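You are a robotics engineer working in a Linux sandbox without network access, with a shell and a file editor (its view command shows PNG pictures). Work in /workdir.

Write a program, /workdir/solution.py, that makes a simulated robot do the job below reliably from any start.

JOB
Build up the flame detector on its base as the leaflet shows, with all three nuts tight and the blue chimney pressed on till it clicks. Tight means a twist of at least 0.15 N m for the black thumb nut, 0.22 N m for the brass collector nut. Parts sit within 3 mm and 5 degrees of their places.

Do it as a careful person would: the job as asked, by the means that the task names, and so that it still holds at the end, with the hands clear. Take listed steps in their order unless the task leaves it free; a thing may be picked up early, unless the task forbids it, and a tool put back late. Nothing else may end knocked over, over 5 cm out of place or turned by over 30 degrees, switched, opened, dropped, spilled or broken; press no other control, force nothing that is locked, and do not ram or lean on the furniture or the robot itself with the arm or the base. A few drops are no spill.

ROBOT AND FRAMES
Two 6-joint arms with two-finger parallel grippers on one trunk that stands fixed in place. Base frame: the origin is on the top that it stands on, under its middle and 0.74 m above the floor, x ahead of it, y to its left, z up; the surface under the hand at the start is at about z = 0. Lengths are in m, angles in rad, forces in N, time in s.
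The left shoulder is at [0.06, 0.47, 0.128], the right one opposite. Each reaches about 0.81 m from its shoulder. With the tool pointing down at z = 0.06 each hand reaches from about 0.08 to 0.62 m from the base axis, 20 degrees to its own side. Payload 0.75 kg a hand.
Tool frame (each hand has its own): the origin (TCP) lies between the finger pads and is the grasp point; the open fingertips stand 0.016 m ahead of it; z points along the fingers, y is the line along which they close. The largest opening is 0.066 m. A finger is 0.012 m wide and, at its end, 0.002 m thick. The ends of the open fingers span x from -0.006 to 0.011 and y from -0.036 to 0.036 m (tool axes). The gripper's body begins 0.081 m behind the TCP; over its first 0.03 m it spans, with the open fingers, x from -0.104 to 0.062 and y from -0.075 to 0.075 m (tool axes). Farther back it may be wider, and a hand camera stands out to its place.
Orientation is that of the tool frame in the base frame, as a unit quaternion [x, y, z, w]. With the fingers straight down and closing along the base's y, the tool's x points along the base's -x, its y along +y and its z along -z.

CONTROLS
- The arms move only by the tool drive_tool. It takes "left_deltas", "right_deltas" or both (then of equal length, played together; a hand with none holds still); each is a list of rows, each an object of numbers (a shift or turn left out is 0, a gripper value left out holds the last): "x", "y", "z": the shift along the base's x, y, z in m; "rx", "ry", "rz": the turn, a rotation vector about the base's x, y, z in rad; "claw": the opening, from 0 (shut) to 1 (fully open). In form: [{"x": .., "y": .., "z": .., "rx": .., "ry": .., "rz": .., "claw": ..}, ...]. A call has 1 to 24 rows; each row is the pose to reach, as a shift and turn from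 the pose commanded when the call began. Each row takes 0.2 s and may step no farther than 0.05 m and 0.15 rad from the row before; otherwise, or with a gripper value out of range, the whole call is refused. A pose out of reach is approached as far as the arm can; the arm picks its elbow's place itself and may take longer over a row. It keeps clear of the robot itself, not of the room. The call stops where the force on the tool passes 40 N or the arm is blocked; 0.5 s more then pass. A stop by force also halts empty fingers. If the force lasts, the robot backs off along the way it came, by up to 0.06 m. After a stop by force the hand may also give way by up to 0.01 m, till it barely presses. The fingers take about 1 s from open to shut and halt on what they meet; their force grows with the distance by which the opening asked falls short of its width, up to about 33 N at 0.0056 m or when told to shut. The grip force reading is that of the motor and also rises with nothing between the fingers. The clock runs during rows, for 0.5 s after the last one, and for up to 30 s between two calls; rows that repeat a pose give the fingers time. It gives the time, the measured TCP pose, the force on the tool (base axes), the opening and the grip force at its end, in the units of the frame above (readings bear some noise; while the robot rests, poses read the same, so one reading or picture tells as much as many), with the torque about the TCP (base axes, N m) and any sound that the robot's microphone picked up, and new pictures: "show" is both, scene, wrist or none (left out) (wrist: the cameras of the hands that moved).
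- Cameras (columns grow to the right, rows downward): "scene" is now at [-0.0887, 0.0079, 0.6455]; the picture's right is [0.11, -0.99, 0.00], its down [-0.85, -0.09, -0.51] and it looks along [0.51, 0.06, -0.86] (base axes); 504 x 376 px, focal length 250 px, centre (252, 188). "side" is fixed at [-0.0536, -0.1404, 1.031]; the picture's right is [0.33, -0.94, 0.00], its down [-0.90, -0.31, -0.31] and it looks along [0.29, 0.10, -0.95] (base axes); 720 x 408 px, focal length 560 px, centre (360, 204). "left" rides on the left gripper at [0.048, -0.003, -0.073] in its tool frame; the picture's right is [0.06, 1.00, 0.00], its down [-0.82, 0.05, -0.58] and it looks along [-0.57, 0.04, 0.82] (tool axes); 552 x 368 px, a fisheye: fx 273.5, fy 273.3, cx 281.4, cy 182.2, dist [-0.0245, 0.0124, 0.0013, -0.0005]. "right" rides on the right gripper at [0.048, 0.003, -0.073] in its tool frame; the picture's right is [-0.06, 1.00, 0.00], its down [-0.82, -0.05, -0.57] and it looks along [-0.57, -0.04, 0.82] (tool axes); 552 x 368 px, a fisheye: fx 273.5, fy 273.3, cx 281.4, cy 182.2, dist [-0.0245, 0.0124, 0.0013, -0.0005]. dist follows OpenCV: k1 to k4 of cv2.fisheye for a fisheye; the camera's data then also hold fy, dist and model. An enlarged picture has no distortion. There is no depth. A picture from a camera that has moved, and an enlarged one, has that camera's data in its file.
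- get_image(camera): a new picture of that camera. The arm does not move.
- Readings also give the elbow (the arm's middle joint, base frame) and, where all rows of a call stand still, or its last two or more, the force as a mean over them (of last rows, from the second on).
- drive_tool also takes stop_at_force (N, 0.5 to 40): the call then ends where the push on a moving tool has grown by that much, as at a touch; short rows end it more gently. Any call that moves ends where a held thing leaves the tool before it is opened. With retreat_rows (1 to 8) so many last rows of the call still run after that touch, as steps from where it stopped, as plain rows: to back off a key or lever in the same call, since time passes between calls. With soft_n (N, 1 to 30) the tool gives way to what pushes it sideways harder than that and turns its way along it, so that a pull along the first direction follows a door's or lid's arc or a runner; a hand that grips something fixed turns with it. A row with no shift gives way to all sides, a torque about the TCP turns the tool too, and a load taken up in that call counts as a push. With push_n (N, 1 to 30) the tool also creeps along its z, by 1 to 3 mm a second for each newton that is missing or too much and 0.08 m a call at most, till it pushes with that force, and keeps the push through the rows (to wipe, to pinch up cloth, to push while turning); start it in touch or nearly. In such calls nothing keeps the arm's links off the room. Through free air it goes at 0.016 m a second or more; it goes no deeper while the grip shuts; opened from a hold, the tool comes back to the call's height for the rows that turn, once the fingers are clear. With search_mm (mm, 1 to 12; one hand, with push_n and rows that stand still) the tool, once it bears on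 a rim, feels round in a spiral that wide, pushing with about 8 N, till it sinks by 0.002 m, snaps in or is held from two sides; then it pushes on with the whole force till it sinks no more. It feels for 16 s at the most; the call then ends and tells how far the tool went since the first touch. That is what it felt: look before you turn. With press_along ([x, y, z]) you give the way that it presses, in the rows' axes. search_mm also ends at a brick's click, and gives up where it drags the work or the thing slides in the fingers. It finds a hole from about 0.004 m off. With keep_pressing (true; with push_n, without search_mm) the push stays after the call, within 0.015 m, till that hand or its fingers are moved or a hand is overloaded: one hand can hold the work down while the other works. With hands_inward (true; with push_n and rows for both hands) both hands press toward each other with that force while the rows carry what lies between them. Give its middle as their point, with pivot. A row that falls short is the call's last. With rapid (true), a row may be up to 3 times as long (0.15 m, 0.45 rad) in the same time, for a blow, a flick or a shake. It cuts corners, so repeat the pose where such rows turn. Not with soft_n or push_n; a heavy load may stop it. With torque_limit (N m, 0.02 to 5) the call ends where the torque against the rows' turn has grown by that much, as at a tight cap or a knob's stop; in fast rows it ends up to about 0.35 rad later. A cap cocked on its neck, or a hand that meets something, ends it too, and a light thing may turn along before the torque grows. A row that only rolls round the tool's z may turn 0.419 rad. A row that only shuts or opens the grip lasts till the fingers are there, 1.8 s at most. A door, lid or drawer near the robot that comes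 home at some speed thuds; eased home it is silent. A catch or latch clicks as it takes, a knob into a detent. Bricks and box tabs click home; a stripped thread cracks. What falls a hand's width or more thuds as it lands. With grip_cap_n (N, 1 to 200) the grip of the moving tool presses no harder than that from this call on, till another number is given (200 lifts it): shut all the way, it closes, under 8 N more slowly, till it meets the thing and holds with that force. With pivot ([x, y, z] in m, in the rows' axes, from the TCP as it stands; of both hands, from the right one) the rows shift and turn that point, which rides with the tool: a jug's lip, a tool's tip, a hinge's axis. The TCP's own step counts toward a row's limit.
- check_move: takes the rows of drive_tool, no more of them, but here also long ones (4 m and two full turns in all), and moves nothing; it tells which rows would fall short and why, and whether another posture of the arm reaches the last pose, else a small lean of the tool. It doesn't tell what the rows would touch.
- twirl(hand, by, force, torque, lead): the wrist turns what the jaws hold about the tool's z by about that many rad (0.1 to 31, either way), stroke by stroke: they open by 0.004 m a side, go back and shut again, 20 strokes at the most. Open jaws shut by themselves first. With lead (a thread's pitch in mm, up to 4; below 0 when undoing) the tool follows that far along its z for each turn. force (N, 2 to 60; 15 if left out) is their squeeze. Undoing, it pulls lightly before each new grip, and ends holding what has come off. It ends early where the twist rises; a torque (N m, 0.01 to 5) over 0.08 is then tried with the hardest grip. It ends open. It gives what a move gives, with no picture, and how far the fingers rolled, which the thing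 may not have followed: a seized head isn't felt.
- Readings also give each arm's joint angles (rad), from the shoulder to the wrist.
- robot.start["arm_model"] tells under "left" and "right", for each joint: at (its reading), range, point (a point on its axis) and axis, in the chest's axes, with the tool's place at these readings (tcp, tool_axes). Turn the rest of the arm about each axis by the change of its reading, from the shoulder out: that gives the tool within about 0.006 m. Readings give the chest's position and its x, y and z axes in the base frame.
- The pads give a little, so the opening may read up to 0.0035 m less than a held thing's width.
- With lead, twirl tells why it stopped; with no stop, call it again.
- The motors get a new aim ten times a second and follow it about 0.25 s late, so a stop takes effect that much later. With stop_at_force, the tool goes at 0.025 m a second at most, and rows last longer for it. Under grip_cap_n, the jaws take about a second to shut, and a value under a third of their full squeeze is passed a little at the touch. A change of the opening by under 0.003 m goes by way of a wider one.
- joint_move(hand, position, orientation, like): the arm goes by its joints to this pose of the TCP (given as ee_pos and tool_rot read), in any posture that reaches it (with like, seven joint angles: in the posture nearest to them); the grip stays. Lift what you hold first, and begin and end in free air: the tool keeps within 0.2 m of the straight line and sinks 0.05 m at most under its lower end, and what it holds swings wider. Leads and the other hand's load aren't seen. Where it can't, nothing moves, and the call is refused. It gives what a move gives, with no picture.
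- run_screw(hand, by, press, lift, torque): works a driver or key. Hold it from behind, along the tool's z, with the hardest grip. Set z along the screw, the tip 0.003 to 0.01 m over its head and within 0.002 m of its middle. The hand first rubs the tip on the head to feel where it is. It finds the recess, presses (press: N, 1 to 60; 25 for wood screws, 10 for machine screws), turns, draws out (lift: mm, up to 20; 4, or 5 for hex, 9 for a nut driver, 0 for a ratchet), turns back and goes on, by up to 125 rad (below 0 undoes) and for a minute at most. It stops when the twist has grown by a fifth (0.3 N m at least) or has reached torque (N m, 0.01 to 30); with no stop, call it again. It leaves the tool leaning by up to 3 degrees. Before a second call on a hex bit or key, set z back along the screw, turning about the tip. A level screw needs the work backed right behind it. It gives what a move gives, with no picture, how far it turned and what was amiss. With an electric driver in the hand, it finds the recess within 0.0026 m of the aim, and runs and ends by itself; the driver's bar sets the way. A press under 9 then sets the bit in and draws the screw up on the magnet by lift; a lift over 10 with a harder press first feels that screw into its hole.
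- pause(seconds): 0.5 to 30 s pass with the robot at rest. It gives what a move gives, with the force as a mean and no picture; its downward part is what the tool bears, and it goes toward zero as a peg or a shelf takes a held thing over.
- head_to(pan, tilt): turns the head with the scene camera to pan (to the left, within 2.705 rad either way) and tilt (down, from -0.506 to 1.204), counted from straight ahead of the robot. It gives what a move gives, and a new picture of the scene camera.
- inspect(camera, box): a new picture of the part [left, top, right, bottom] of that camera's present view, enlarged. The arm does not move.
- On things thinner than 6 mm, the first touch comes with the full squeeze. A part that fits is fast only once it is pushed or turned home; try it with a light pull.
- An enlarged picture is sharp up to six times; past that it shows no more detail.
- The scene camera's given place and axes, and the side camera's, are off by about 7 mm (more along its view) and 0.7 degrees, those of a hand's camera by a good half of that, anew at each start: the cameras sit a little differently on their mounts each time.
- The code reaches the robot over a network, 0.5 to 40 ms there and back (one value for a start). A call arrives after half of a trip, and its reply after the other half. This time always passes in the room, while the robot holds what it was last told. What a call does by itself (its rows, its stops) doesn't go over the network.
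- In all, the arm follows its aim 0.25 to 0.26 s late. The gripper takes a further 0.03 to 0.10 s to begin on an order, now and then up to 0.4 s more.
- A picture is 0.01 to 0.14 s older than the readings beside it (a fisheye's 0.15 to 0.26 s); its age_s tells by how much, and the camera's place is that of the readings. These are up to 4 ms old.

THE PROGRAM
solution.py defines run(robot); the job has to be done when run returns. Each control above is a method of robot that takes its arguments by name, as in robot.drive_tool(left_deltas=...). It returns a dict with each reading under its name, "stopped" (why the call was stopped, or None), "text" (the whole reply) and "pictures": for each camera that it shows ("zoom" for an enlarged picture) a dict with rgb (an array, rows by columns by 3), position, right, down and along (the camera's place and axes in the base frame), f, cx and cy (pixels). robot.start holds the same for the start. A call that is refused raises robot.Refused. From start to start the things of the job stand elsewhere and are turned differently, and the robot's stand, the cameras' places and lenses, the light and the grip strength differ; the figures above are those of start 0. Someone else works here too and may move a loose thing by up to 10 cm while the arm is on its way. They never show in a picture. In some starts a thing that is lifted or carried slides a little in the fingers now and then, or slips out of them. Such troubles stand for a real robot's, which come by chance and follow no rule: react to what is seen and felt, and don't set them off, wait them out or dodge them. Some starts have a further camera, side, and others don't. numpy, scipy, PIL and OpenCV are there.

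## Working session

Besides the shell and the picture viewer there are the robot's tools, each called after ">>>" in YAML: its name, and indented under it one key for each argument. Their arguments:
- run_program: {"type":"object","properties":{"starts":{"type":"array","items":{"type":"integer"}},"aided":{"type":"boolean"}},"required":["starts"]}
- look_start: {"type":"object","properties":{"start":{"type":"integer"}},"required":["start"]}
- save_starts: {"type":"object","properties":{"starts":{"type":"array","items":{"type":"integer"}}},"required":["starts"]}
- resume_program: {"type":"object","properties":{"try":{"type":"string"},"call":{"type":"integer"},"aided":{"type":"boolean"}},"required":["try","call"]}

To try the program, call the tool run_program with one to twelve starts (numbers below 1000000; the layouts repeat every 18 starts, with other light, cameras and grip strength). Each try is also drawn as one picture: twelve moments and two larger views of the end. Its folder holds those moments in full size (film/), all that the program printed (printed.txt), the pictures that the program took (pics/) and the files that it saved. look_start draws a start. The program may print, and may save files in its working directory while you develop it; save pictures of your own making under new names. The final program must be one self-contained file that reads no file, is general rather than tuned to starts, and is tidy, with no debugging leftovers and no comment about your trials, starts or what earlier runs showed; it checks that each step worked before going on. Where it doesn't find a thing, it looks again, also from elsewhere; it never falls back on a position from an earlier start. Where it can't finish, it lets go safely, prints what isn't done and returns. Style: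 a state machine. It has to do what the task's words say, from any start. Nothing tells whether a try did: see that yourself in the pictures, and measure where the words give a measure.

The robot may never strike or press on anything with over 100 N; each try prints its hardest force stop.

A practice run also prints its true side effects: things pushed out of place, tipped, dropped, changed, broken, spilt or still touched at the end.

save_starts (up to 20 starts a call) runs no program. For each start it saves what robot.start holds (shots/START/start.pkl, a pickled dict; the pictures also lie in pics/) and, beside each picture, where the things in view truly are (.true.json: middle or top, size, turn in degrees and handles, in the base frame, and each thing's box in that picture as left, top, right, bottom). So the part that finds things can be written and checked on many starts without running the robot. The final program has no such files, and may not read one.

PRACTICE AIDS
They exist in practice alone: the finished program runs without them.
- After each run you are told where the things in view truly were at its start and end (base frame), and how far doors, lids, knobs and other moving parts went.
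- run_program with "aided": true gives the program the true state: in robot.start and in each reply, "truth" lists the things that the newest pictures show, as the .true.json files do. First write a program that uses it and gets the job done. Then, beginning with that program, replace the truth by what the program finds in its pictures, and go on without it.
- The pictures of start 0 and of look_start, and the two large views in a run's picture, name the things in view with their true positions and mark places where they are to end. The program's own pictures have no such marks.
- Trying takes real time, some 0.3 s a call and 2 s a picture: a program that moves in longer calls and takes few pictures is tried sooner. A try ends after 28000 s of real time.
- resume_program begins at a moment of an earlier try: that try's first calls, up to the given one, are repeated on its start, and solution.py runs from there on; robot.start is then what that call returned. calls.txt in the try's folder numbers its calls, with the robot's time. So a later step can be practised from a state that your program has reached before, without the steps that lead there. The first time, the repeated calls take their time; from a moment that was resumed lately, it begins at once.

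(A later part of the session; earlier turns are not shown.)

```bash
cd /workdir && sed -n 75,125p src/b_parts.py; cat src/d_arm.py
```

```text
        ends = [self.posed(middle, tilt, 0) for tilt in ((0,) if self.two_ended else (0, np.pi))]
        tilts = (40, 90) if self.two_ended else (25, 55, 82, 98)
        return [U for T in ends for U in self.spins(T)] + [
            self.posed(middle, tilt * DEG, direction, np.pi / 2) for tilt in tilts for direction in all_round(count)]


JET = Kind("flame jet", STEEL, Body(
    Turned([(0, 0.8), (3, 0.8), (3, 20, 0), (0, 20)]), Prism(hexagon(5.54), 20, 31),
    Hull([(*corner, z) for z, radius in ((31, 5.54), (31.5, 5)) for corner in hexagon(radius)],
         [(6 + k, 6 + (k + 1) % 6) for k in range(6)]),
    Turned([(0, 31), (2, 31.5), (1.2, 36, 0), (1.2, 40), (0, 40)])),
    width=10, grip_at=27, depths=(5, 3), flats=all_round(6) + np.pi / 6)
GASKET = Kind("red gasket", RED, Body(
    Prism(rectangle(-23, 23, -58, 58), 0, 2, STUD_HOLES + [(0, 0, 8.75)], foot_shows=False)),
    width=46, grip_at=1, depths=(4, 1), flats=(0, np.pi), keyed=True, two_ended=True)
HOUSING = Kind("detector housing", STEEL, Body(
    Prism(rectangle(-23, 23, -58, 58), 0, 5, STUD_HOLES),
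    Turned([(9.5, 5, 0), (15, 5), (15, 51), (14, 52), (11.8, 52), (11.2, 51.2), (11.2, 48), (9.5, 48)]),
    Screen(Prism(rectangle(-32, -12, -5, 5), 17, 30))),
    width=30, grip_at=42, depths=(8, 5), keyed=True)
THUMB_NUT = Kind("black thumb nut", BLACK, Body(
    Turned([(3, 0), (7, 0), (7, 4, 0), (10.9, 4), (10.9, 13.5, 0), (10.43, 14), (4.3, 14), (3.05, 14)])),
    width=21.6, grip_at=9.5, depths=(4,), aside=0)
INSULATOR = Kind("white insulator", WHITE, Body(
    Turned([(7.1, 0), (10.4, 0), (10.8, 0.4), (10.8, 11.6), (10.4, 12), (7.1, 12), (6.3, 11.2), (6.3, 0.8)])),
    width=21.6, grip_at=8.5, depths=(3,), two_ended=True)
TUBE = Kind("collector tube", STEEL, Body(
    Turned([(4.8, 0, 0), (6, 0.6), (6, 37.5, 0), (10.5, 37.5), (10.5, 39.5), (6, 39.5), (6, 64.2), (5.4, 65),
            (4.8, 65)])),
    width=12, grip_at=52, depths=(8, 4))
BRASS_NUT = Kind("brass collector nut", YELLOW, Body(
    Turned([(15.4, 0), (18, 0), (18, 14.5, 0), (18.9, 14.6), (18.9, 33.5, 0), (18, 34), (7.2, 34), (7.2, 30),
            (15.4, 30, 0)])),
    width=38, grip_at=25, depths=(7,), aside=0)
CHIMNEY = Kind("blue chimney", BLUE, Body(
    Turned([(6.3, 0), (12, 0), (12, 4), (10, 6), (10, 27.5), (9.5, 28), (6.3, 28)])),
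    width=20, grip_at=17, depths=(7, 4))


class Step:
    """A step of the leaflet. Heights over the base: of the part's seat, of where it may be let go, of where it meets
    its mate (the part of an earlier step, or the base) and of where it is clear of all that stands beneath it.
    A twist or a click makes it fast."""

    def __init__(self, kind, seat, let_go, entry, clear=0, mate=None, place=(0, 0), twist=0.0, clicks=False):
        self.kind, self.mate, self.twist, self.clicks = kind, mate, twist, clicks
        self.seat, self.let_go, self.entry, self.clear = at(*place, seat), let_go * MM, entry * MM, max(clear, entry) * MM

    def raised(self, z):
        return pose([*self.seat[:2, 3], z])



# ---------------------------------------------------------------------------
# An arm with its gripper and hand camera
# ---------------------------------------------------------------------------

FULL_OPENING = 66 * MM
FINGERTIP = 16 * MM
DOWN = np.diag([-1.0, 1.0, -1.0])
ROW_NAMES = ("x", "y", "z", "rx", "ry", "rz")
JOINT_RANGES = np.array([(-2.9, 2.9), (-1.5, 1.35), (0.4, 2.75), (-1.7, 1.7), (0.25, 2.1), (-2.9, 2.9)])
JOINT_PLAY = np.array([0.022, 0.045, 0.025, 0.025, 0.025, 0.03])
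SHOULDER_PLAY = np.array([0, 0.028, 0, 0, 0, 0])
SLACK = 15 * MM
STRIDE = 30 * MM

# Sections of a finger in the tool frame (mm): z, least and greatest x, inner and outer y from the pad.
FINGER = np.array([(16, -1.6, 8.4, 0, 1.6), (-10, -10.8, 13.5, 2.5, 13.3), (-50, -25, 22, 6, 32), (-81, -25, 22, 6, 32)])


def fingers(opening):
    """Both fingers in the tool frame: their ends with edges, the rest as a screen."""
    solids = []
    for side in (-1, 1):
        end, middle, root = [[(x, side * (y + opening / 2 / MM), z) for y in (y0, y1) for x in (x1, x0)]
                             for z, x0, x1, y0, y1 in FINGER[:3]]
        solids += [Hull(end + middle, [(0, 1), (0, 2), (1, 5), (2, 6)]), Hull(middle + root)]
    return Body(*solids)


@lru_cache(None)
def hand_points(opening):
    """Points on the gripper's outside, in the tool frame."""
    points = [grid(np.linspace(-104, 62, 12), np.linspace(-75, 75, 11), [-81]),
              grid(np.linspace(-104, 62, 7), np.linspace(-75, 75, 7), [-115]),
              grid([35, 48, 62], [-20, 0, 20], [-68]), grid([-45, 0, 45], [-45, 0, 45], [-150, -200])]
    for z in (16, 13, 10, 6, 2, -3, -10, -18, -28, -39, -52, -66):
        x0, x1, y0, y1 = [np.interp(-z, -FINGER[:, 0], FINGER[:, k]) for k in range(1, 5)]
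        across = np.linspace(y0, y1, 3) + opening / 2 / MM
        points.append(grid(np.linspace(x0, x1, 5), np.r_[across, -across], [z]))
    return np.vstack(points) * MM


class Setback(Exception):
    """A step cannot go on as it was begun."""


class Arm:
    """Poses are those of the true tool: the joint readings corrected by the estimated offsets."""

    def __init__(self, robot, side):
        self.robot, self.side = robot, side
        model = robot.start["arm_model"][side]
        shoulder, elbow, wrist, tcp = np.array([model["point"][k] for k in (1, 3, 5)] + [model["tcp"]])
        self.shoulder = shoulder + robot.start["chest position"]
        self.lengths = np.linalg.norm([elbow - shoulder, wrist - elbow, tcp - wrist], axis=1)
        self.offsets, self.clicked = np.zeros(6), False
        self.note(robot.start)
        self.command = self.forward(self.q)
        self.lens = robot.start["pictures"][side]
        self.mount = inv(self.tool) @ camera_pose(self.lens)

    def forward(self, q):
        upper, fore = about_z(q[0]) @ about_y(q[1]), about_z(q[0]) @ about_y(q[1] + q[2])
        R = fore @ about_z(q[3]) @ about_y(q[4]) @ about_z(q[5])
        return pose(self.shoulder + np.array([upper[:, 2], fore[:, 2], R[:, 2]]).T @ self.lengths, R)

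    def joints(self, T):
        upper, fore, hand = self.lengths
        w = T[:3, 3] - hand * T[:3, 2] - self.shoulder
        bend = np.arccos(min(1, (w @ w - upper ** 2 - fore ** 2) / (2 * upper * fore)))
        lean = np.arctan2(np.hypot(w[0], w[1]), w[2]) - np.arctan2(fore * np.sin(bend), upper + fore * np.cos(bend))
        R = (about_z(heading(w)) @ about_y(lean + bend)).T @ T[:3, :3]
        return np.array([heading(w), lean, bend, heading(R[:, 2]), np.arctan2(np.hypot(R[0, 2], R[1, 2]), R[2, 2]),
                         np.arctan2(R[2, 1], -R[2, 0])])

    def leeway(self, q):
        """How far (rad) this posture keeps the joints from the ends of their useful ranges."""
        return min((q - self.offsets - JOINT_RANGES[:, 0]).min(), (JOINT_RANGES[:, 1] - q + self.offsets).min())

    def outward(self, point):
        return heading(point - self.shoulder)

    def note(self, reply):
        def reading(name):
            return reply[f"{self.side}_{name}"]
        self.q = self.joints(pose(reading("ee_pos"), Rotation.from_quat(reading("tool_rot")).as_matrix()))
        self.opening, self.squeeze = reading("grip_width"), reading("grip_force")
        self.force, self.torque = np.array(reading("contact_force")), np.array(reading("ft_torque"))

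    @property
    def tool(self):
        return self.forward(self.q + self.offsets)

    def drive(self, steps, openings=None, **options):
        """One call of rows: steps from the present pose, with one opening for all or one for each."""
        rows = [dict(zip(ROW_NAMES, map(float, step))) for step in steps]
        if openings is not None:
            claws = np.broadcast_to(np.clip(np.array(openings) / FULL_OPENING, 0, 1), len(rows))
            rows = [dict(row, claw=float(claw)) for row, claw in zip(rows, claws)]
        reply = self.robot.drive_tool(**{f"{self.side}_deltas": rows}, **options)
        self.note(reply)
        self.command = nudged(self.command, steps[-1])
        if reply["stopped"] or length(gap(self.command, self.forward(self.q))[3:]) > 6 * DEG:
            self.command = self.forward(self.q)
        self.clicked |= "snap" in reply["text"] or "click" in reply["text"]
        if reply["stopped"] and "left the tool" in reply["stopped"]:
            raise Setback("the part slipped out of the fingers")
        return reply

    def line(self, start, goal, pace=STRIDE):
        """Postures along a straight line, with the wrist turning the way its joints allow."""
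        q0, q1, shift = self.joints(start), self.joints(goal), (goal - start)[:3, 3]
        count = int(length(shift) / pace) + 1
        while True:
            poses = [pose(start[:3, 3] + share * shift, self.forward(q0 + share * (q1 - q0))[:3, :3])
                     for share in np.linspace(0, 1, count + 1)]
            if max(length(gap(a, b)[3:]) for a, b in zip(poses, poses[1:])) < 0.12:
                return [self.joints(T) for T in poses[1:]]
            count += 1 + count // 5

    def through(self, poses):
        """Postures from here through these poses, with a short rest at each."""
        postures = []
        for start, goal in zip([self.tool, *poses], poses):
            postures += self.line(start, goal) + [self.joints(goal)]
        return postures

    def play(self, postures, opening=None):
        """Moves through free air along these postures, in as many calls as it takes."""
        while postures:
            count = len(postures) % 22 or 22
            batch = self.line(self.tool, self.forward(postures[0]), 45 * MM) + postures[1:count]
            origin, postures = self.forward(self.q), batch[24:] + postures[count:]
            reply = self.drive([gap(origin, self.forward(q - self.offsets)) for q in batch[:24]], opening)
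            if reply["stopped"]:
                raise Setback(f"the {self.side} arm was stopped on its way")

    def run_up(self, goal):
        """The joint offsets from which every joint meets the goal as it will go on moving on the way down."""
        onward = self.joints(shifted(goal, -2 * MM * Z)) - self.joints(goal)
        moves = np.abs(onward) > 2e-4
        return -np.where(moves, np.sign(onward), 0.8) * np.maximum(np.abs(onward) * 8, JOINT_PLAY)

    def approach(self, goal, via=(), straight=0.0, opening=None):
        """Comes down to the goal, the last stretch straight, with the friction and play of all joints taken up."""
        above = shifted(goal, straight * Z)
        q, back = self.joints(above), self.run_up(above)
        if straight and not via:
            via = [shifted(self.tool, (straight + SLACK) * Z)]
        postures = self.through([*via, self.forward(q + back)]) + [q + share * back for share in (0.7, 0.4, 0.15)]
        self.play(postures + self.line(above, goal, 8 * MM) + [self.joints(goal)] * 2, opening)

    def settle(self, goal, within, tries, straight=0.0, point=np.zeros(3)):
        """Repeats the approach until this point of the tool rests at its goal; each try allows a little more.
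        A small miss is partly chance, so only a part of it is made up for."""
        for attempt in range(tries):
            step = gap(self.tool, goal)
            self.approach(nudged(self.tool, step * (0.6 if length(step[:3]) < 2.5 * MM else 1)), straight=straight)
            miss = apply(goal, point) - apply(self.tool, point)
            if length(miss[:2]) < within * (1 + 0.15 * attempt) and abs(miss[2]) < 2.5 * MM \
                    and length(gap(self.tool, goal)[3:]) < 1.2 * DEG:
                return
        if length(miss[:2]) > 3 * MM or abs(miss[2]) > 6 * MM:
            raise Setback(f"the {self.side} hand does not get to its place")

    def push(self, shift, force):
        """Moves straight on by this shift, or until the hand meets this force."""
        count = int(np.clip(length(shift) / MM, 2, 22))
        steps = [np.r_[shift * min(k, count) / count, 0, 0, 0] for k in range(1, count + 2)]
        return self.drive(steps, stop_at_force=force)

    def rise(self, height, way=Z):
        """Lifts the hand straight. The shoulder takes up its play first, or the other joints would swing the hand."""
        origin = self.forward(self.q)
        shares = np.linspace(0, 1, min(int(height / (8 * MM)) + 2, 22))
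        postures = [self.joints(shifted(origin, way * height * share)) - SHOULDER_PLAY for share in (*shares, 1)]
        self.drive([gap(origin, self.forward(q)) for q in postures])

    def roll(self, strokes, force=200, sink=0.0):
        """Rolls the wrist alone. For each (opening, angle from here) the fingers are set, then the hand rolls there.
        Gives the twist against a forward roll at the end."""
        axis, here, steps, openings = self.command[:3, 2], 0.0, [], []
        for opening, turn in strokes:
            turns = np.linspace(here, turn, int(np.ceil(abs(turn - here) / 0.4)) + 1)
            steps += [np.r_[0, 0, 0, axis * a] for a in turns]
            openings += [opening] * len(turns)
            here = turn
        rest = [np.r_[axis * sink, axis * here]] * 3
        if self.drive(steps + rest, openings + openings[-1:] * 3, grip_cap_n=force)["stopped"]:
            raise Setback("the hand was stopped while it turned")
        return -self.torque @ axis

    def grip(self, opening, force=200):
        self.drive(np.zeros((2, 6)), opening, grip_cap_n=force)

    def look(self, points, margin):
        """An enlarged picture of the hand camera round these points."""
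        camera = self.tool @ self.mount
        local = apply(inv(camera), points)
        off_axis = np.arctan2(np.hypot(local[:, 0], local[:, 1]), local[:, 2])
        bent = off_axis * np.polyval([*self.lens["dist"][::-1], 1], off_axis ** 2)
        pixels = self.lens["f"] * (bent / np.hypot(local[:, 0], local[:, 1]))[:, None] * local[:, :2]
        pixels += self.lens["cx"], self.lens["cy"]
        margin *= self.lens["f"] / np.linalg.norm(local, axis=1).mean()
        size = np.array(self.lens["rgb"].shape[1::-1])
        low, high = np.clip(pixels.min(0) - margin, 0, size), np.clip(pixels.max(0) + margin, 0, size)
        half = np.clip((high - low) / 2, 35, 180)
        centre = np.clip((low + high) / 2, half, size - half)
        reply = self.robot.inspect(camera=self.side, box=[int(v) for v in (*(centre - half), *(centre + half))])
        return View(reply["pictures"]["zoom"], camera)

    def hand(self, opening=None):
        return fingers(self.opening if opening is None else opening), self.tool

    def find_fingers(self):
        """Corrects the camera's place on the hand by where it sees the fingertips."""
        body, T = self.hand()
        view = self.look(apply(T, grid([-0.02, 0.015], [-0.6 * self.opening, 0.6 * self.opening], [0.01])), 8 * MM)
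        found = locate(view, body, nearer_and_farther(view, T, (0.9, 0.95, 1, 1.05, 1.1)), 14 * MM,
                       Belief(6 * MM, 0.1 * DEG), peaks=1)
        if found.support > 0.6:
            self.mount = inv(found.T) @ view.T
        return found.support > 0.6
```

```bash
cd /workdir && cat src/e_plan.py
```

```text
# ---------------------------------------------------------------------------
# What stands on the table, and planning the hands' poses among it
# ---------------------------------------------------------------------------

ROOMY = 8 * MM
NOTHING = (np.inf, None)


class Backdrop:
    """What stands behind the work, known by the line where it begins on the table: it is taken to be both a wall as
    high as the tub and a board that leans back like the leaflet."""

    def __init__(self, ys=(0.0,), xs=(1.0,)):
        self.ys, self.xs, self.corners = ys, xs, grid([0.3, 1], [-0.7, 0.7], [0])

    def distance(self, points):
        beyond, z = points[:, 0] - np.interp(points[:, 1], self.ys, self.xs), points[:, 2]
        wall = np.maximum(-beyond, z - 78 * MM)
        board = np.maximum(z * np.sin(27 * DEG) - beyond * np.cos(27 * DEG), z - 0.27)
        return np.minimum(wall, board)

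    def hides(self, points, eye):
        """Whether the lines of sight to these points meet the table behind where it begins."""
        ground = eye + (points - eye) * eye[2] / np.maximum(eye[2] - points[:, 2:], 1e-3)
        return ground[:, 0] > np.interp(ground[:, 1], self.ys, self.xs) - 3 * MM


class World:
    def __init__(self, arms):
        self.base, self.fitted, self.loose, self.boards, self.backdrop = None, [], [], [], Backdrop()
        self.robot = [(POLE, np.eye(4))] + [(ARM_FOOT, pose([*arm.shoulder[:2], 0])) for arm in arms]

    def assembly(self):
        """The base with what is fitted to it, in the base's frame."""
        return Body(*BASE.members, *[(thing.kind.body, thing.T) for thing in self.fitted])

    def missing(self, kind):
        """How many parts of a kind are neither fitted nor known to lie about."""
        return sum(step.kind is kind for step in STEPS) - sum(thing.kind is kind for thing in self.fitted + self.loose)

    def fixtures(self):
        return self.boards + ([(self.assembly(), self.base)] if self.base is not None else [])

    def ground(self, point):
        """The height of what a part at this place would lie on."""
        column = grid([point[0]], [point[1]], np.arange(52.5, 0, -1) * MM)
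        inside = np.zeros(len(column), bool)
        for body, T in self.fixtures():
            if length(T[:2, 3] - point[:2]) < 0.14:
                inside |= body.distance(apply(inv(T), column)) < 0
        return column[inside, 2].max(initial=-0.5 * MM) + 0.5 * MM

    def met(self, eye, ray, height):
        """The point on a line of sight that is this high over what lies beneath it."""
        point = eye + ray * (height - eye[2]) / ray[2]
        return point + ray * self.ground(point) / ray[2]

    def hovering(self, kind, T):
        """How far a part at this pose is above what lies beneath its lowest side."""
        points = apply(T, kind.points)
        lowest = points[:, 2].min()
        return lowest - self.ground(points[points[:, 2] < lowest + 2 * MM].mean(0))

    def rested(self, kind, T, eye):
        """The pose moved along the line of sight until the part lies on something."""
        for _ in range(2):
            ray = apply(T, kind.middle) - eye
            T = shifted(T, -ray * self.hovering(kind, T) / ray[2])
        return T

    def spare(self, points, margins, without=None):
        """The least room that these points have beyond their margins."""
        least = min(ROOMY, (np.minimum(points[:, 2], self.backdrop.distance(points)) - margins).min())
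        solids = [(body, T, T[:2, 3], 0.14) for body, T in self.robot + self.fixtures()]
        solids += [(thing.kind.body, thing.T, thing.middle[:2], thing.kind.radius)
                   for thing in self.loose if thing is not without]
        for body, T, centre, radius in solids:
            near = np.hypot(*(points[:, :2] - centre).T) < radius + margins + ROOMY
            if body is not POLE:
                near &= points[:, 2] < 0.19
            if near.any():
                least = min(least, (body.distance(apply(inv(T), points[near])) - margins[near]).min())
        return least

    def room(self, T, opening, without=None, load=np.zeros((0, 3))):
        """The room that a hand has at this pose, with these points of a load in the tool frame."""
        points = np.vstack([hand_points(round(opening, 3)), load])
        return self.spare(apply(T, points), MM + 0.06 * np.linalg.norm(points - FINGERTIP * Z, axis=1), without)


def cramp(room):
    """The cost of having only this much room."""
    return np.inf if room < -3.5 * MM else (max(0, 5 * MM - room) / (4 * MM)) ** 2


def strain(arm, T):
    """The cost of a tool pose: near the joints' limits, leaning, or with the camera looking from low down."""
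    q = arm.joints(T)
    leeway, lean = arm.leeway(q), np.arccos(np.clip(-T[2, 2], -1, 1))
    if leeway < 0.08:
        return np.inf
    sight = T[2, :3] @ [0.45, 0, -0.89]
    return 5 * max(0, 0.35 - leeway) + (lean / 0.7) ** 2 + 0.04 * q[5] ** 2 + 3 * max(0, 0.5 - sight)


def cheapest(options, further, patience=np.inf):
    """Of (cost, option) pairs, the best (cost, result) once further(option) has given more cost and the result."""
    winner = NOTHING
    for tried, (cost, option) in enumerate(sorted(options, key=lambda pair: pair[0])):
        if cost >= winner[0] or (tried > patience and winner is not NOTHING):
            break
        more, result = further(option)
        if cost + more < winner[0]:
            winner = cost + more, result
    return winner


def hold_of(kind, turn, lean, depth):
    """The part's pose in the tool frame for a grasp turned about the part's axis and leaning from it."""
    return inv(pose(kind.waist, about_z(turn) @ about_y(lean) @ DOWN) @ pose([-kind.aside, 0, depth - FINGERTIP]))


def squeezed(kind, held):
    """The pose in the tool frame that a part takes up once the pads press on it."""
    across = heading(held[1, :3])
    R = swing(held[:3, :3] @ level(across + kind.off_flat(across)), Y) @ held[:3, :3]
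    return pose(apply(held, kind.waist) * [1, 0, 1] - R @ kind.waist, R)


def fitting(kind, target, held, like):
    """The tool pose that brings a held part to the target; a round part keeps the tool turned much as like is."""
    if kind.keyed:
        return target @ inv(held)
    R = like[:3, :3] @ held[:3, :3]
    return pose(target[:3, 3], swing(R[:, 2], target[:3, 2]) @ R) @ inv(held)


def on_table(kind, R):
    """The pose of a part that is turned so and touches the table, with its middle over the origin."""
    T = pose(-R @ kind.middle, R)
    return shifted(T, -apply(T, kind.points)[:, 2].min() * Z)


def layings(kind, held):
    """Ways to lay a held part on the table, upright or on its side, as (cost, tool pose, the part's pose at rest).
    A squat part may be let go short of that pose and falls the rest of the way."""
    rests = [(0, np.eye(3))]
    if not kind.keyed and not kind.two_ended:
        rests += [(8, about_y(np.pi / 2) @ about_z(side * np.pi / 2 - heading(held[1, :3]))) for side in (1, -1)]
    for cost, R in rests:
        pointing = R @ held[2, :3]
        for short in np.array([0, 15, 28] if kind.radius < kind.width else [0]) * DEG:
            T = on_table(kind, rot(unit(np.cross(pointing, -Z)) * min(short, angle(pointing, -Z))) @ R) @ inv(held)
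            if apply(T, hand_points(round(kind.width + 8 * MM, 3)))[:, 2].min() > -MM:
                yield cost + 4 * short, T, on_table(kind, R)


def nearly_from_the_top(arm, held):
    return (0, None) if angle(held[:3, 2], -Z) < 62 * DEG else NOTHING


class Grasp:
    """A way to take a part: the arm, the part's pose in its tool, the opening, and the way in from above."""

    def __init__(self, arm, thing, held, opening):
        self.arm, self.held, self.opening = arm, held, min(opening, FULL_OPENING)
        T = thing.T @ inv(held)
        self.up = unit(Z - T[:3, 1] * T[2, 1])
        self.rise = (thing.points @ self.up).max() - (apply(T, hand_points(0)[-360:]) @ self.up).min() + 4 * MM

    def tool(self, T, above=0.0):
        return shifted(T @ inv(self.held), self.up * above)


class Planner:
    def __init__(self, world, arms):
        self.world, self.arms = world, arms

    def seating(self, arm, step, held, without=None):
        """The best tool pose for letting a held part go on the assembly."""
        target = self.world.base @ step.raised(step.let_go)
        poses = [target @ pose(R=about_z(turn)) @ inv(held) for turn in all_round(1 if step.kind.keyed else 24)]

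        def further(T):
            above = shifted(T, (step.clear - step.let_go + 25 * MM) * Z)
            if arm.leeway(arm.joints(above)) < 0:
                return NOTHING
            return cramp(self.world.room(T, step.kind.width + 8 * MM, without)), T
        return cheapest([(1.5 * strain(arm, T), T) for T in poses], further)

    def spots(self, thing):
        """Free places on the table, near the base, for putting a part down."""
        places = grid(np.arange(0.09, 0.4, 0.02), np.arange(-0.3, 0.31, 0.02), [0.02])
        places = places[np.argsort(np.linalg.norm(places - self.world.base[:3, 3], axis=1))]
        ring = np.array([level(a) * share for a in all_round(12) for share in (0.5, 1)]) * (thing.kind.radius + 0.02)
        found = []
        for place in places:
            points = place + ring - 12 * MM * Z
            if len(found) < 10 and all(length(place - other) > 0.05 for other in found) \
                    and self.world.spare(points, np.zeros(len(points)), thing) > 2 * MM:
                found.append(place)
        return found

    def resting(self, arm, step, thing, held, spots, known):
        """The best pose at which to let a held part go on the table, so that it is easier to fit from there."""
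        options = []
        for cost, T, rest in layings(thing.kind, held):
            for number, spot in enumerate(spots):
                for turn in all_round(12):
                    there = pose(spot * [1, 1, 0], about_z(turn))
                    key = number, turn if thing.kind.keyed or rest[2, 2] < 0.5 else None
                    options.append((cost + strain(arm, there @ T), (there @ T, key, there @ rest)))

        def further(option):
            T, key, rest = option
            cost = cramp(self.world.room(T, thing.kind.width + 8 * MM, thing))
            if cost < np.inf and key not in known:
                laid = Thing(thing.kind, rest)
                known[key] = (self.direct(step, laid, thing) if rest[2, 2] > 0.5 else
                              self.grasping(laid, nearly_from_the_top, thing))[0]
            return (cost + known[key], T) if cost < np.inf else NOTHING
        return cheapest(options, further, patience=25)

    def parting(self, arm, thing, held):
        """A pose for laying a held part on the table just as it hangs."""
        options = []
        for spot in self.spots(thing):
            for turn in all_round(12):
                T = pose(spot, about_z(turn) @ arm.tool[:3, :3])
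                T = shifted(T, -apply(T, np.vstack([apply(held, thing.kind.points), hand_points(0)]))[:, 2].min() * Z)
                options.append((min(50, strain(arm, T)), T))
        return cheapest(options, lambda T: (min(20, cramp(self.world.room(T, arm.opening + 8 * MM))), T))[1]

    def grasping(self, thing, onward, without):
        """The best grasp, counting the cost of going on with it: onward(arm, held)."""
        kind = thing.kind
        hovering = self.world.hovering(kind, thing.T)
        T = shifted(thing.T, -hovering * Z) if abs(hovering) < 4 * MM else thing.T
        start = heading(T[2, :3]) if abs(T[2, 2]) < 0.97 and not len(kind.flats) else 0.0
        options, known = [], {}
        for turn in start + all_round(24):
            off_flat = abs(kind.off_flat(turn + np.pi / 2))
            slope = abs(T[2, :3] @ level(turn + np.pi / 2))
            if off_flat > (0.01 if kind.keyed else 1) or slope > 0.35:
                continue
            for lean in np.array([0, 12, 24, 36, 48, 60, 75, 90, 110, 130, 150]) * DEG:
                for signed in {lean, -lean}:
                    for shallow, depth in enumerate(kind.depths):
                        held = hold_of(kind, turn, signed, depth)
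                        tool = T @ inv(held)
                        cost = 0.3 * lean + 2 * off_flat + 4 * slope + 0.7 * shallow
                        key = signed, depth, turn if kind.keyed else 0
                        if tool[2, 2] < -0.4:
                            options += [(cost + strain(arm, tool), (arm, held, key)) for arm in self.arms]

        def further(option):
            arm, held, key = option
            if kind.body.distance(apply(inv(held), hand_points(round(kind.width + 3 * MM, 3)))).min() < 0.4 * MM:
                return NOTHING
            choices = []
            for narrow, play in enumerate((15 * MM, 9 * MM)):
                grasp = Grasp(arm, Thing(kind, T), held, kind.width + play)
                choices.append((cramp(self.world.room(grasp.tool(T), grasp.opening, without)) + 0.5 * narrow, grasp))
            cost, grasp = min(choices, key=lambda pair: pair[0])
            above = grasp.tool(T, grasp.rise)
            q = arm.joints(above) + arm.run_up(above)
            if cost == np.inf or arm.leeway(q) < 0:
                return NOTHING
            cost += min(3, cramp(self.world.room(arm.forward(q), grasp.opening, without)))
            if (arm, key) not in known:
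                known[arm, key] = onward(arm, held)[0]
            return cost + known[arm, key], grasp
        return cheapest(options, further)

    def direct(self, step, thing, without):
        return self.grasping(thing, lambda arm, held: self.seating(arm, step, held, without), without)

    def plan(self, step, thing):
        """The best grasp for fitting a part, or failing that for moving it to where it can be fitted from."""
        cost, grasp = self.direct(step, thing, thing)
        if thing.kind.two_ended and thing.T[2, 2] < 0.3:
            turned = Thing(thing.kind, thing.T @ thing.kind.end_over_end)
            if self.direct(step, turned, thing)[0] < cost:
                thing.T, (cost, grasp) = turned.T, self.direct(step, turned, thing)
        if grasp is None:
            spots, known = self.spots(thing), {}
            cost, grasp = self.grasping(thing, lambda arm, held: self.resting(arm, step, thing, held, spots, known),
                                        thing)
        if grasp is None:
            cost, grasp = self.grasping(thing, lambda arm, held: (30, None), thing)
        return cost, grasp

    def turning(self, step):
        """The arm, its tool's pose in the base's frame and the angle through which it can roll from there, for taking
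        a part on its seat from straight above."""
        kind, options = step.kind, []
        for arm in self.arms:
            outward = arm.outward(self.world.base[:3, 3]) - heading(self.world.base[:3, 0])
            poses = [step.seat @ inv(hold_of(kind, outward + turn, 0, kind.depths[0] + MM))
                     for turn in np.arange(150, -151, -5) * DEG]
            costs = np.array([strain(arm, self.world.base @ T) + min(9, cramp(
                self.world.room(self.world.base @ T, kind.width + 7 * MM) + 2 * MM)) for T in poses])
            for count in range(6, 31, 2) if step.twist else (0,):
                options += [(costs[k:k + count + 1].max() + (20 / count if count else 0), (arm, poses[k], count * 5 * DEG))
                            for k in range(len(poses) - count)]
        return min(options, key=lambda pair: pair[0])[1]

    def viewpoint(self, arms, point, distance, turn=0.0, least_lean=0.0):
        """The best arm and pose for looking at a point from this far beyond the tool, turned from the plain view."""
        options = []
        for arm in arms:
            for lean in least_lean + np.array([0, 15, 30]) * DEG:
                for aside in wrap(all_round(12)):
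                    R = about_z(arm.outward(point)) @ about_y(-lean) @ about_z(turn + aside) @ DOWN
                    for back in (0, 0.03, 0.06):
                        T = pose(point - R @ [-0.01, 0, distance + back], R)
                        options.append((strain(arm, T) + abs(aside) + 20 * back, (arm, T)))
        return cheapest(options, lambda option: (cramp(self.world.room(option[1], 0.05) - 3 * MM), option))

    def route(self, arm, goal, opening, load):
        """Poses through which the hand gets over to above the goal, no higher than it must."""
        start = arm.tool
        halfway = arm.forward((arm.joints(start) + arm.joints(goal)) / 2)
        hanging = max((np.vstack([hand_points(0), load]) @ -T[2, :3]).max() for T in (start, goal))
        options = []
        for height in hanging + np.arange(0.06, 0.23, 0.02):
            ends = [shifted(T, max(0, height - T[2, 3]) * Z) for T in (start, goal)]
            detour = pose([0.21, (start[1, 3] + goal[1, 3]) / 2, max(T[2, 3] for T in ends)], halfway[:3, :3])
            options += [(10 * height, ends), (10 * height + 1, [ends[0], detour, ends[1]])]

        def further(poses):
            postures = [arm.joints(poses[0])] + [q for a, b in zip(poses, poses[1:]) for q in arm.line(a, b)]
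            room = min(self.world.room(arm.forward(q), opening, None, load) for q in postures)
            return ((ROOMY - room) / (2 * MM)) ** 2 + 30 * max(0, -min(map(arm.leeway, postures))), poses
        return [shifted(T, SLACK * Z) for T in cheapest(options, further)[1]]
```

```bash
cd /workdir && cat src/f_scene.py; cat dev/lib.py dev/t_scene.py dev/scenes.py dev/obs.py dev/data.py
```

```text
# ---------------------------------------------------------------------------
# Finding the things on the table
# ---------------------------------------------------------------------------

TABLE = grid([-0.03, 0.58], [-0.54, 0.54], [0.0])
WORK_AREA = grid([-0.02, 0.46], [-0.48, 0.48], [0, 0.05])
WITHIN_REACH = Prism(rectangle(-20, 550, -490, 490), -1, 0)
CELL = 0.75 * MM
TILE = np.array([126, 94])
PLAIN_FIRST = GASKET, BRASS_NUT, CHIMNEY, HOUSING, INSULATOR, THUMB_NUT, TUBE, JET
LIKELY, SEEN = 0.2, 0.3
ON_THE_TABLE = Belief([0.01, 0.01, MM], np.array([0.2, 0.2, 4]) * DEG)


def overhead(pictures, T):
    """Pictures from one place, joined in the first one's light and redrawn as if the camera looked straight down.
    T is the first picture's pose."""
    eye, size = T[:3, 3], tuple((np.ptp(TABLE, axis=0)[1::-1] / CELL).astype(int))
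    centre = (TABLE.max(0) - eye)[1::-1] / CELL
    down, rgb = pose(eye, np.column_stack([-Y, -X, -Z])), None

    def lens(f, cx, cy):
        return np.array([[f, 0, cx - 0.5], [0, f, cy - 0.5], [0, 0, 1]])
    for picture in pictures:
        turn = (inv(T @ inv(camera_pose(pictures[0])) @ camera_pose(picture)) @ down)[:3, :3]
        H = lens(picture["f"], picture["cx"], picture["cy"]) @ turn @ np.linalg.inv(lens(eye[2] / CELL, *centre))
        drawn = cv2.warpPerspective(picture["rgb"].astype(np.float32), H, size, borderValue=[np.nan] * 3,
                                    flags=cv2.INTER_LINEAR | cv2.WARP_INVERSE_MAP)
        if rgb is None:
            rgb = first = drawn
        else:
            gain = np.nanmedian((first[::4, ::4] + 1) / (drawn[::4, ::4] + 1), axis=(0, 1))
            rgb = np.where(np.isnan(drawn), rgb, drawn * gain)
    rgb = np.where(np.isnan(rgb), np.nanmedian(rgb[::8, ::8], axis=(0, 1)), rgb).clip(0, 255).astype(np.uint8)
    return View(dict(rgb=rgb, f=eye[2] / CELL, cx=centre[0], cy=centre[1]), down)


def grown(mask, pixels):
    disc = cv2.getStructuringElement(cv2.MORPH_ELLIPSE, (2 * abs(pixels) + 1,) * 2)
    return (cv2.dilate if pixels > 0 else cv2.erode)(mask.astype(np.uint8), disc) > 0


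def like_most_of(view, area):
    """Where the picture has the colour of most of this area, as (in light or in shadow, in light)."""
    colour = np.log(cv2.blur(view.rgb, (3, 3)).astype(np.float32) + 4)
    difference = colour - np.median(colour[area][::7], axis=0)
    brighter = difference.mean(2)
    alike = (np.ptp(difference, axis=2) < 0.13) & (brighter < 0.22)
    return alike, alike & (brighter > -0.2)


def hidden_by(view, screens, grow=0):
    return np.any([view.covered(body, T, grow) for body, T in screens], 0)


def foreground(view, world, screens, behind):
    """Where the picture shows something other than the table, the fixtures and soft shadows."""
    scale = view.f / view.depth(view.on_level(view.size / 2, 0.02)) * MM
    sharp, rims = view.sharp(), np.zeros_like(behind)
    known = hidden_by(view, [*world.robot, *screens, (world.assembly(), world.base),
                             *[(Body(body.members[1]), T) for body, T in world.boards]], int(2 * scale))
    boards = [view.covered(BOARD, T) for _, T in world.boards]
    table, lit = like_most_of(view, ~np.any([known, behind, *boards], 0))
    for board, (_, T) in zip(boards, world.boards):
        if (board & ~known).sum() > 200:
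            outer, inner = grown(board, int(3 * scale)), grown(board, -int(3 * scale))
            own, own_lit = like_most_of(view, board & ~known)
            label = view.covered(BOARD_LABEL, T) & grown(view.coloured(WHITE), int(3 * scale))
            table, lit = (table & ~inner) | (own & outer) | label, (lit & ~inner) | (own_lit & outer)
            rims |= view.covered(BOARD_RIM, T, int(2 * scale)) | label
    textured = grown(grown(sharp & ~known & ~rims, int(5 * scale)), -int(5 * scale))
    other = ~known & (~table | (textured & ~lit))
    thick = grown(grown(other, -int(3 * scale)), int(7 * scale))
    return grown(grown(other & (thick | ~grown(known, int(5 * scale)) & ~grown(rims, int(2 * scale))), -1), 1)


def shows(view, kind, found, screens):
    """Whether a fit has found its part. The gasket's outline is much like the block's, so its colour must show too."""
    if kind is not GASKET:
        return found.support > SEEN
    inside = view.covered(kind.body, found.T) & ~hidden_by(view, screens)
    return found.support > SEEN and (view.coloured(kind.colour) & inside).sum() > 0.7 * inside.sum()


def candidates(view, world, kind, unexplained, behind, screens, count, belief):
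    """Fits of a kind of part at the places where the picture has most of its colour, the likeliest first."""
    size = int(1.3 * kind.radius * view.f / view.depth(view.on_level(view.size / 2, 0.02))) | 1
    pixels = (unexplained & view.coloured(kind.colour)).astype(np.float32)
    heat = cv2.GaussianBlur(pixels * (grown(view.sharp(), size // 8) & ~behind), (0, 0), size / 3)
    found = []
    for _ in range(count):
        _, warmth, _, pixel = cv2.minMaxLoc(heat)
        if warmth < 0.04:
            break
        cv2.circle(heat, pixel, size * 4 // 5, 0, -1)
        middle = world.met(view.eye, view.ray(pixel), kind.middle[2])
        fitted = locate(view, kind.body, kind.ways_to_lie(middle, 12), 0.7 * kind.radius, belief, screens, 1, 6,
                        lambda T: world.rested(kind, T, view.eye))
        inside = view.covered(kind.body, fitted.T)
        fitted.support = (fitted.support + 2 * firmness(view, kind.body, fitted.T, screens)) / 3
        fitted.support *= min(1.0, pixels[inside].sum() / max(0.45 * inside.sum(), 1))
        found.append(fitted)
    return sorted(found, key=lambda fitted: -fitted.support)


class Scene:
    """Surveys the table with the head's camera."""

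    def __init__(self, robot, world):
        self.robot, self.world, self.doubted = robot, world, []
        self.pictures, self.view, self.correction = [], None, np.eye(4)

    def photograph(self):
        whole = self.robot.head_to(pan=0.0, tilt=1.08)["pictures"]["scene"]
        view = View(whole, camera_pose(whole))
        pixels = view.project(WORK_AREA)
        low, high = np.clip([pixels.min(0), pixels.max(0)], 0, view.size)
        counts = np.ceil((high - low - 8) / (TILE - 8)).astype(int)
        corners = grid(*[np.linspace(low[k], high[k] - TILE[k], counts[k]) for k in (0, 1)])
        boxes = [[int(v) for v in (*corner, *(corner + TILE))] for corner in corners]
        self.pictures = [whole] + [self.robot.inspect(camera="scene", box=box)["pictures"]["zoom"] for box in boxes]
        self.redraw()

    def redraw(self):
        self.view = overhead(self.pictures, self.correction @ camera_pose(self.pictures[0]))

    def correct(self, change):
        """Moves the camera by this change, then by what the base and the robot's own feet say of its pose."""
        world = self.world
        self.correction = change @ self.correction
        self.redraw()
        landmarks = Body((world.assembly(), world.base), *[(Body(body.members[0]), T) for body, T in world.robot[1:]])
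        belief = Belief(np.array([3, 3, 7]) * MM, 0.6 * DEG, point=world.base[:3, 3])
        found = fit([self.view], landmarks, np.eye(4), belief, world.robot[1:], (16, 12, 8, 6, 4, 3))
        self.correction = inv(found.T) @ self.correction
        self.redraw()

    def find_base(self, view, screens=()):
        body = self.world.assembly()
        guesses = [pose([0.23, 0, BASE_FEET], about_z(a)) for a in np.arange(-28, 29, 4) * DEG]
        found = locate(view, body, guesses, 0.16, ON_THE_TABLE, screens,
                       adjust=lambda T: pose(view.on_level(view.project(T[:3, 3]), BASE_FEET), T[:3, :3]))
        return levelled(found.T, BASE_FEET) if found.support > SEEN else None

    def find_boards(self, view):
        boards = []
        for body, side in ((HOUSING_BOARD, 1), (COLLECTOR_BOARD, -1)):
            place = self.world.base[:3, 3] * [1, 1, 0] + side * 0.26 * Y
            guesses = [pose(place, about_z(a)) for a in np.arange(-15, 16, 3) * DEG]
            found = locate(view, body, guesses, 0.07, ON_THE_TABLE,
                           adjust=lambda T: pose(view.on_level(view.project(T[:3, 3]), 0), T[:3, :3]))
            if found.support > 0.25:
                boards.append((body, levelled(found.T, 0)))
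        return boards

    def find_backdrop(self, view, free):
        """Follows each column of the view from behind the work down to where the table shows."""
        first, last = [int(view.project(np.array([x, 0, 0]))[1]) for x in (0.55, self.world.base[0, 3] + 0.12)]
        shows = grown(free, -3)[first:last]
        rows = np.where(shows.any(0), shows.argmax(0), last - first).astype(np.float32)
        rows = first + cv2.dilate(median_filter(rows, 61)[None], np.ones((1, 25)))[0]
        points = np.array([view.on_level((column, rows[column]), 0) for column in range(len(rows) - 1, 0, -8)])
        self.world.backdrop = Backdrop(points[:, 1], points[:, 0])

    def find_parts(self, view, kinds, screens=(), caught=False):
        """Adds to the loose parts those of these kinds that the view shows: on the table, or caught on the assembly.
        Gives where they are in the picture."""
        world, taken = self.world, np.zeros(view.size[::-1], bool)
        behind = view.covered(world.backdrop, np.eye(4)) | ~view.covered(WITHIN_REACH, np.eye(4))
        unexplained = foreground(view, world, [*screens, *[(thing.kind.body, thing.T) for thing in world.loose]], behind)
        if caught:
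            unexplained |= view.covered(world.assembly(), world.base, 8) & ~hidden_by(view, screens)
            screens = [*screens, (world.assembly(), world.base)]
        others = self.doubted + [Thing(thing.kind, world.base @ thing.T) for thing in world.fitted]
        for kind in [kind for kind in kinds if world.missing(kind)]:
            belief = Belief(np.array([5, 5, 8 if caught else 2]) * MM, (15 if caught else 8) * DEG, point=kind.middle)
            count = 2 * world.missing(kind) + 5
            for found in candidates(view, world, kind, unexplained & ~taken, behind, screens, count, belief):
                thing = Thing(kind, kind.upright(found.T), caught)
                apart = all(length(thing.middle - other.middle) > 14 * MM
                            for other in world.loose + [other for other in others if other.kind is kind])
                if apart and world.missing(kind) and found.support > (SEEN if caught else LIKELY):
                    world.loose.append(thing)
                    taken |= view.covered(kind.body, found.T, 4)
        return taken

    def study(self, kinds):
        """Finds the boards, the backdrop and the loose parts of these kinds."""
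        world, view = self.world, self.view
        table = like_most_of(view, np.ones(view.size[::-1], bool))[0]
        world.boards, world.loose = self.find_boards(view), []
        self.find_backdrop(view, table)
        if kinds:
            self.find_backdrop(view, table | self.find_parts(view, kinds))
import glob,pickle,json,time,sys
src=''.join(open(f).read() for f in sorted(glob.glob('/workdir/src/[a-g]_*.py')))
exec(compile(src,'SRC','exec'))
open('/tmp/SRC.py','w').write(src)
import linecache; linecache.cache['SRC']=(len(src),None,src.splitlines(True),'SRC')
np.set_printoptions(precision=1,suppress=True,linewidth=250)
KINDS={k.name:k for k in (JET,GASKET,HOUSING,THUMB_NUT,INSULATOR,TUBE,BRASS_NUT,CHIMNEY)}
class Fake:
    def __init__(s,n): s.start=pickle.load(open(f'/workdir/shots/{n}/start.pkl','rb'))
def truth_of(n):
    out={}
    for f in glob.glob(f'/workdir/shots/{n}/pics/*.true.json'):
        d=json.load(open(f))
        for t in (d if isinstance(d,list) else d['things']): out[t['name'],tuple(t.get('centre',()))]=t
    return list(out.values())
def world_of(truth,arms,rng=None):
    w=World(arms); tall=[]
    for t in truth:
        c=np.array(t['centre']); R=about_z((t.get('yaw',0)+90)*DEG)
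        if t['name']=='detector base': w.base=pose([*c[:2],0.004],R)
        elif t['name'] in KINDS:
            k=KINDS[t['name']]
            if t['tilt']>2: R=about_z(rng.uniform(0,6.3))@about_y(t['tilt']*DEG) if not k.keyed else R@about_y(t['tilt']*DEG)
            w.loose.append(Thing(k,pose(c-R@k.middle,R)))
        elif 'board' in t['name']: w.boards.append((HOUSING_BOARD if 'housing' in t['name'] else COLLECTOR_BOARD,pose([*c[:2],0],R)))
        elif t['name'] in('detector leaflet','white laundry tub'):
            a,b=t['size'][1]/2,t['size'][0]/2
            tall.append((grid(np.arange(-a,a,0.01),np.arange(-b,b,0.01),[0])@R.T+c)[:,:2])
    P=np.vstack(tall); ys=np.arange(-0.6,0.6,0.005); w.backdrop=Backdrop(ys,[P[abs(P[:,1]-y)<0.012,0].min(initial=1) for y in ys]); return w
exec(open('/workdir/dev/lib.py').read())
S=pickle.load(open('/tmp/scenes.pkl','rb')); ims=[]
_c=candidates; cand={}
def candidates(view,world,kind,un,bh,*a):
    r=_c(view,world,kind,un,bh,*a); cand[kind]=[round(float(f.support),2) for f in r]; cand['un']=un&~bh; return r
for run,P,truth,k in [S[int(a)] for a in sys.argv[1:]]:
    r=Fake(0); arms=[Arm(r,s) for s in('left','right')]; w=World(arms); sc=Scene(None,w); sc.pictures=P; t0=time.process_time()
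    w.fitted=[Thing(s.kind,s.seat) for s in STEPS[:k]]
    tb=[t for t in truth if t['name']=='detector base'][0]; TB=pose([*tb['centre'][:2],0.004],about_z((tb['yaw']+90)*DEG))
    v=overhead(P,camera_pose(P[0])); B=sc.find_base(v); print(run,'base err',gap(TB,B)[:2]/MM,round(gap(TB,B)[5]/DEG,1),end=' ')
    w.base=TB; sc.base=B
    v=sc.study(); print('cpu %.1f'%(time.process_time()-t0))
    for kind in PLAIN_FIRST:
        s=''
        for t in w.loose:
            if t.kind is kind:
                tt=min([x for x in truth if x['name']==kind.name]or[dict(centre=0*Z,tilt=0)],key=lambda x:length(x['centre']-t.middle)); s+=' %s %.0f/%d'%(((t.middle-tt['centre'])/MM).round().astype(int),angle(t.T[:3,2],Z)/DEG,tt['tilt'])
        print('   %-8s'%kind.name.split()[-1][:8],s,cand[kind])
    im=v.rgb[:,:,::-1].copy(); im[cand['un']]=(255,0,255)
    for b,T in w.robot+w.fixtures()+[(t.kind.body,t.T) for t in w.loose]:
        for p in outline(v,b,T,step=3)[1]: cv2.circle(im,(int(p[0]),int(p[1])),1,(0,255,0),-1)
    for x,y in zip(w.backdrop.xs,w.backdrop.ys): p=v.project(np.array([x,y,0])); cv2.circle(im,(int(p[0]),int(p[1])),2,(0,0,255),-1)
    ims.append(cv2.resize(im,None,fx=0.65,fy=0.65,interpolation=cv2.INTER_AREA))
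if len(ims)%2: ims.append(ims[0]*0)
cv2.imwrite('/tmp/m.png',np.vstack([np.hstack(ims[i:i+2]) for i in range(0,len(ims),2)]))
exec(open('/workdir/dev/lib.py').read())
import os
sys.path.insert(0,'/workdir/dev')
from data import load,rgb
def surveys(run):
    """list of (tiles, truth, readings) for each batch of scene tiles"""
    D=load(run); out=[]; cur=None; start=D[0]['truth']
    for o in D:
        if o['kind']=='zoom' and o['cam']=='scene':
            if cur is None or o['i']!=last+1: cur=dict(tiles=[],truth=o['truth'],r=o['r'],i=o['i'],run=run); out.append(cur)
            cur['tiles'].append(o); last=o['i']
    for s in out:
        base=start or truth_of(int(run.split('start')[1])%18)
        s['truth']=list(s['truth'] or base); names={t['name'] for t in s['truth']}
        s['truth']+=[t for t in base if t['name'] not in names and t['name'] not in KINDS]
    return out
"""harness: rebuilds a Job at a dumped observation"""
exec(open('/workdir/dev/lib.py').read())
sys.path.insert(0,'/workdir/dev')
from data import load
class Rp:
    class Refused(Exception): pass
    def __init__(s,run):
        s.LOG=pickle.load(open(f'/workdir/runs/{run}/log.pkl','rb')); s.FILES={(o['i'],o['kind']):o['file'] for o in load(run)}; s.i=0; s.start=s.reply(0)
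        s.states=pickle.load(open(f'/workdir/runs/{run}/states.pkl','rb'))
    def reply(s,i):
        r=dict(s.LOG[i][2]); r['pictures']={c:dict(p,rgb=cv2.imread(s.FILES[i,c])[:,:,::-1].copy()) for c,p in r['pictures'].items()}; return r
    def inspect(s,camera,box):
        c=[i for i in range(s.i+1,s.end+1) if s.LOG[i][0]=='inspect' and s.LOG[i][1]['camera']==camera]
        return s.reply(min(c,key=lambda i:np.abs(np.array(s.LOG[i][1]['box'])-box).sum()))
    def job(s,st):
        j=Job(s); s.i,s.end=st['i'],st['end']
        for a,d in zip(j.arms,st['arms']): a.__dict__.update(d)
        if st['side']=='right': j.arm,j.other=j.other,j.arm
        j.link,j.base,j.world.base,j.held=st['link'],st['base'],st['wbase'],st['held']
        j.world.fitted=[Thing(KINDS[n],T) for n,T in st['fitted']]; j.thing=Thing(j.step.kind,st['thing']); return j
    def truth(s,st,kind,near):
        """the part's middle in the base's frame, yaw, tilt"""
        for i in range(st['end'],st['i']-1,-1):
            tr=s.LOG[i][2].get('truth') or []; b=[t for t in tr if t['name']=='detector base']; p=[t for t in tr if t['name']==kind.name]
            if b and p:
                B=pose([*b[0]['centre'][:2],0.004],about_z((b[0]['yaw']+90)*DEG)); t=min(p,key=lambda t:length(apply(inv(B),t['centre'])-near))
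                return apply(inv(B),t['centre']),t['yaw']-b[0]['yaw'],t['tilt']
def draw(view,items,screens=()):
    im=view.rgb[:,:,::-1].copy()
    for k,(body,T) in enumerate(items):
        _,px,n=outline(view,body,T,[*screens,*items[:k],*items[k+1:]],step=5)
        if len(px)==0: continue
        off,cl=nearest_edges(view,px,n,2)
        for p,o,c in zip(px,off,cl): cv2.circle(im,(int(p[0]*16),int(p[1]*16)),12,(0,255,0) if c>0.4 and abs(o)<1 else (0,0,255),-1,cv2.LINE_AA,4)
    return im
import pickle,glob,json,cv2,numpy as np,os,sys
sys.path.insert(0,'/workdir')
from mont import mont
def load(run):
    """list of (tag, picture dict with rgb, last readings)"""
    d='/workdir/runs/'+run
    log=pickle.load(open(d+'/log.pkl','rb'))
    out=[];last={}
    for i,(n,kw,r) in enumerate(log):
        if 'left_ee_pos' in r or 'right_ee_pos' in r: last={**last,**r}
        for c,p in r['pictures'].items():
            out.append(dict(i=i,tag=kw.get('tag'),cam=kw.get('camera',c),kind=c,p=p,r=last,truth=r.get('truth')))
    files=sorted(glob.glob(d+'/pics/*.png'),key=lambda f:int(os.path.basename(f).split('_')[0]))
    assert len(files)==len(out),(len(files),len(out))
    by={}
    for f in files: by.setdefault(os.path.basename(f)[4:-4] if os.path.basename(f)[3]=='_' else os.path.basename(f)[5:-4],[]).append(f)
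    for o in out:
        o['file']=by[o['kind']].pop(0)
    return out
def rgb(o):
    o['p']['rgb']=cv2.imread(o['file'])[:,:,::-1].copy(); return o['p']
```

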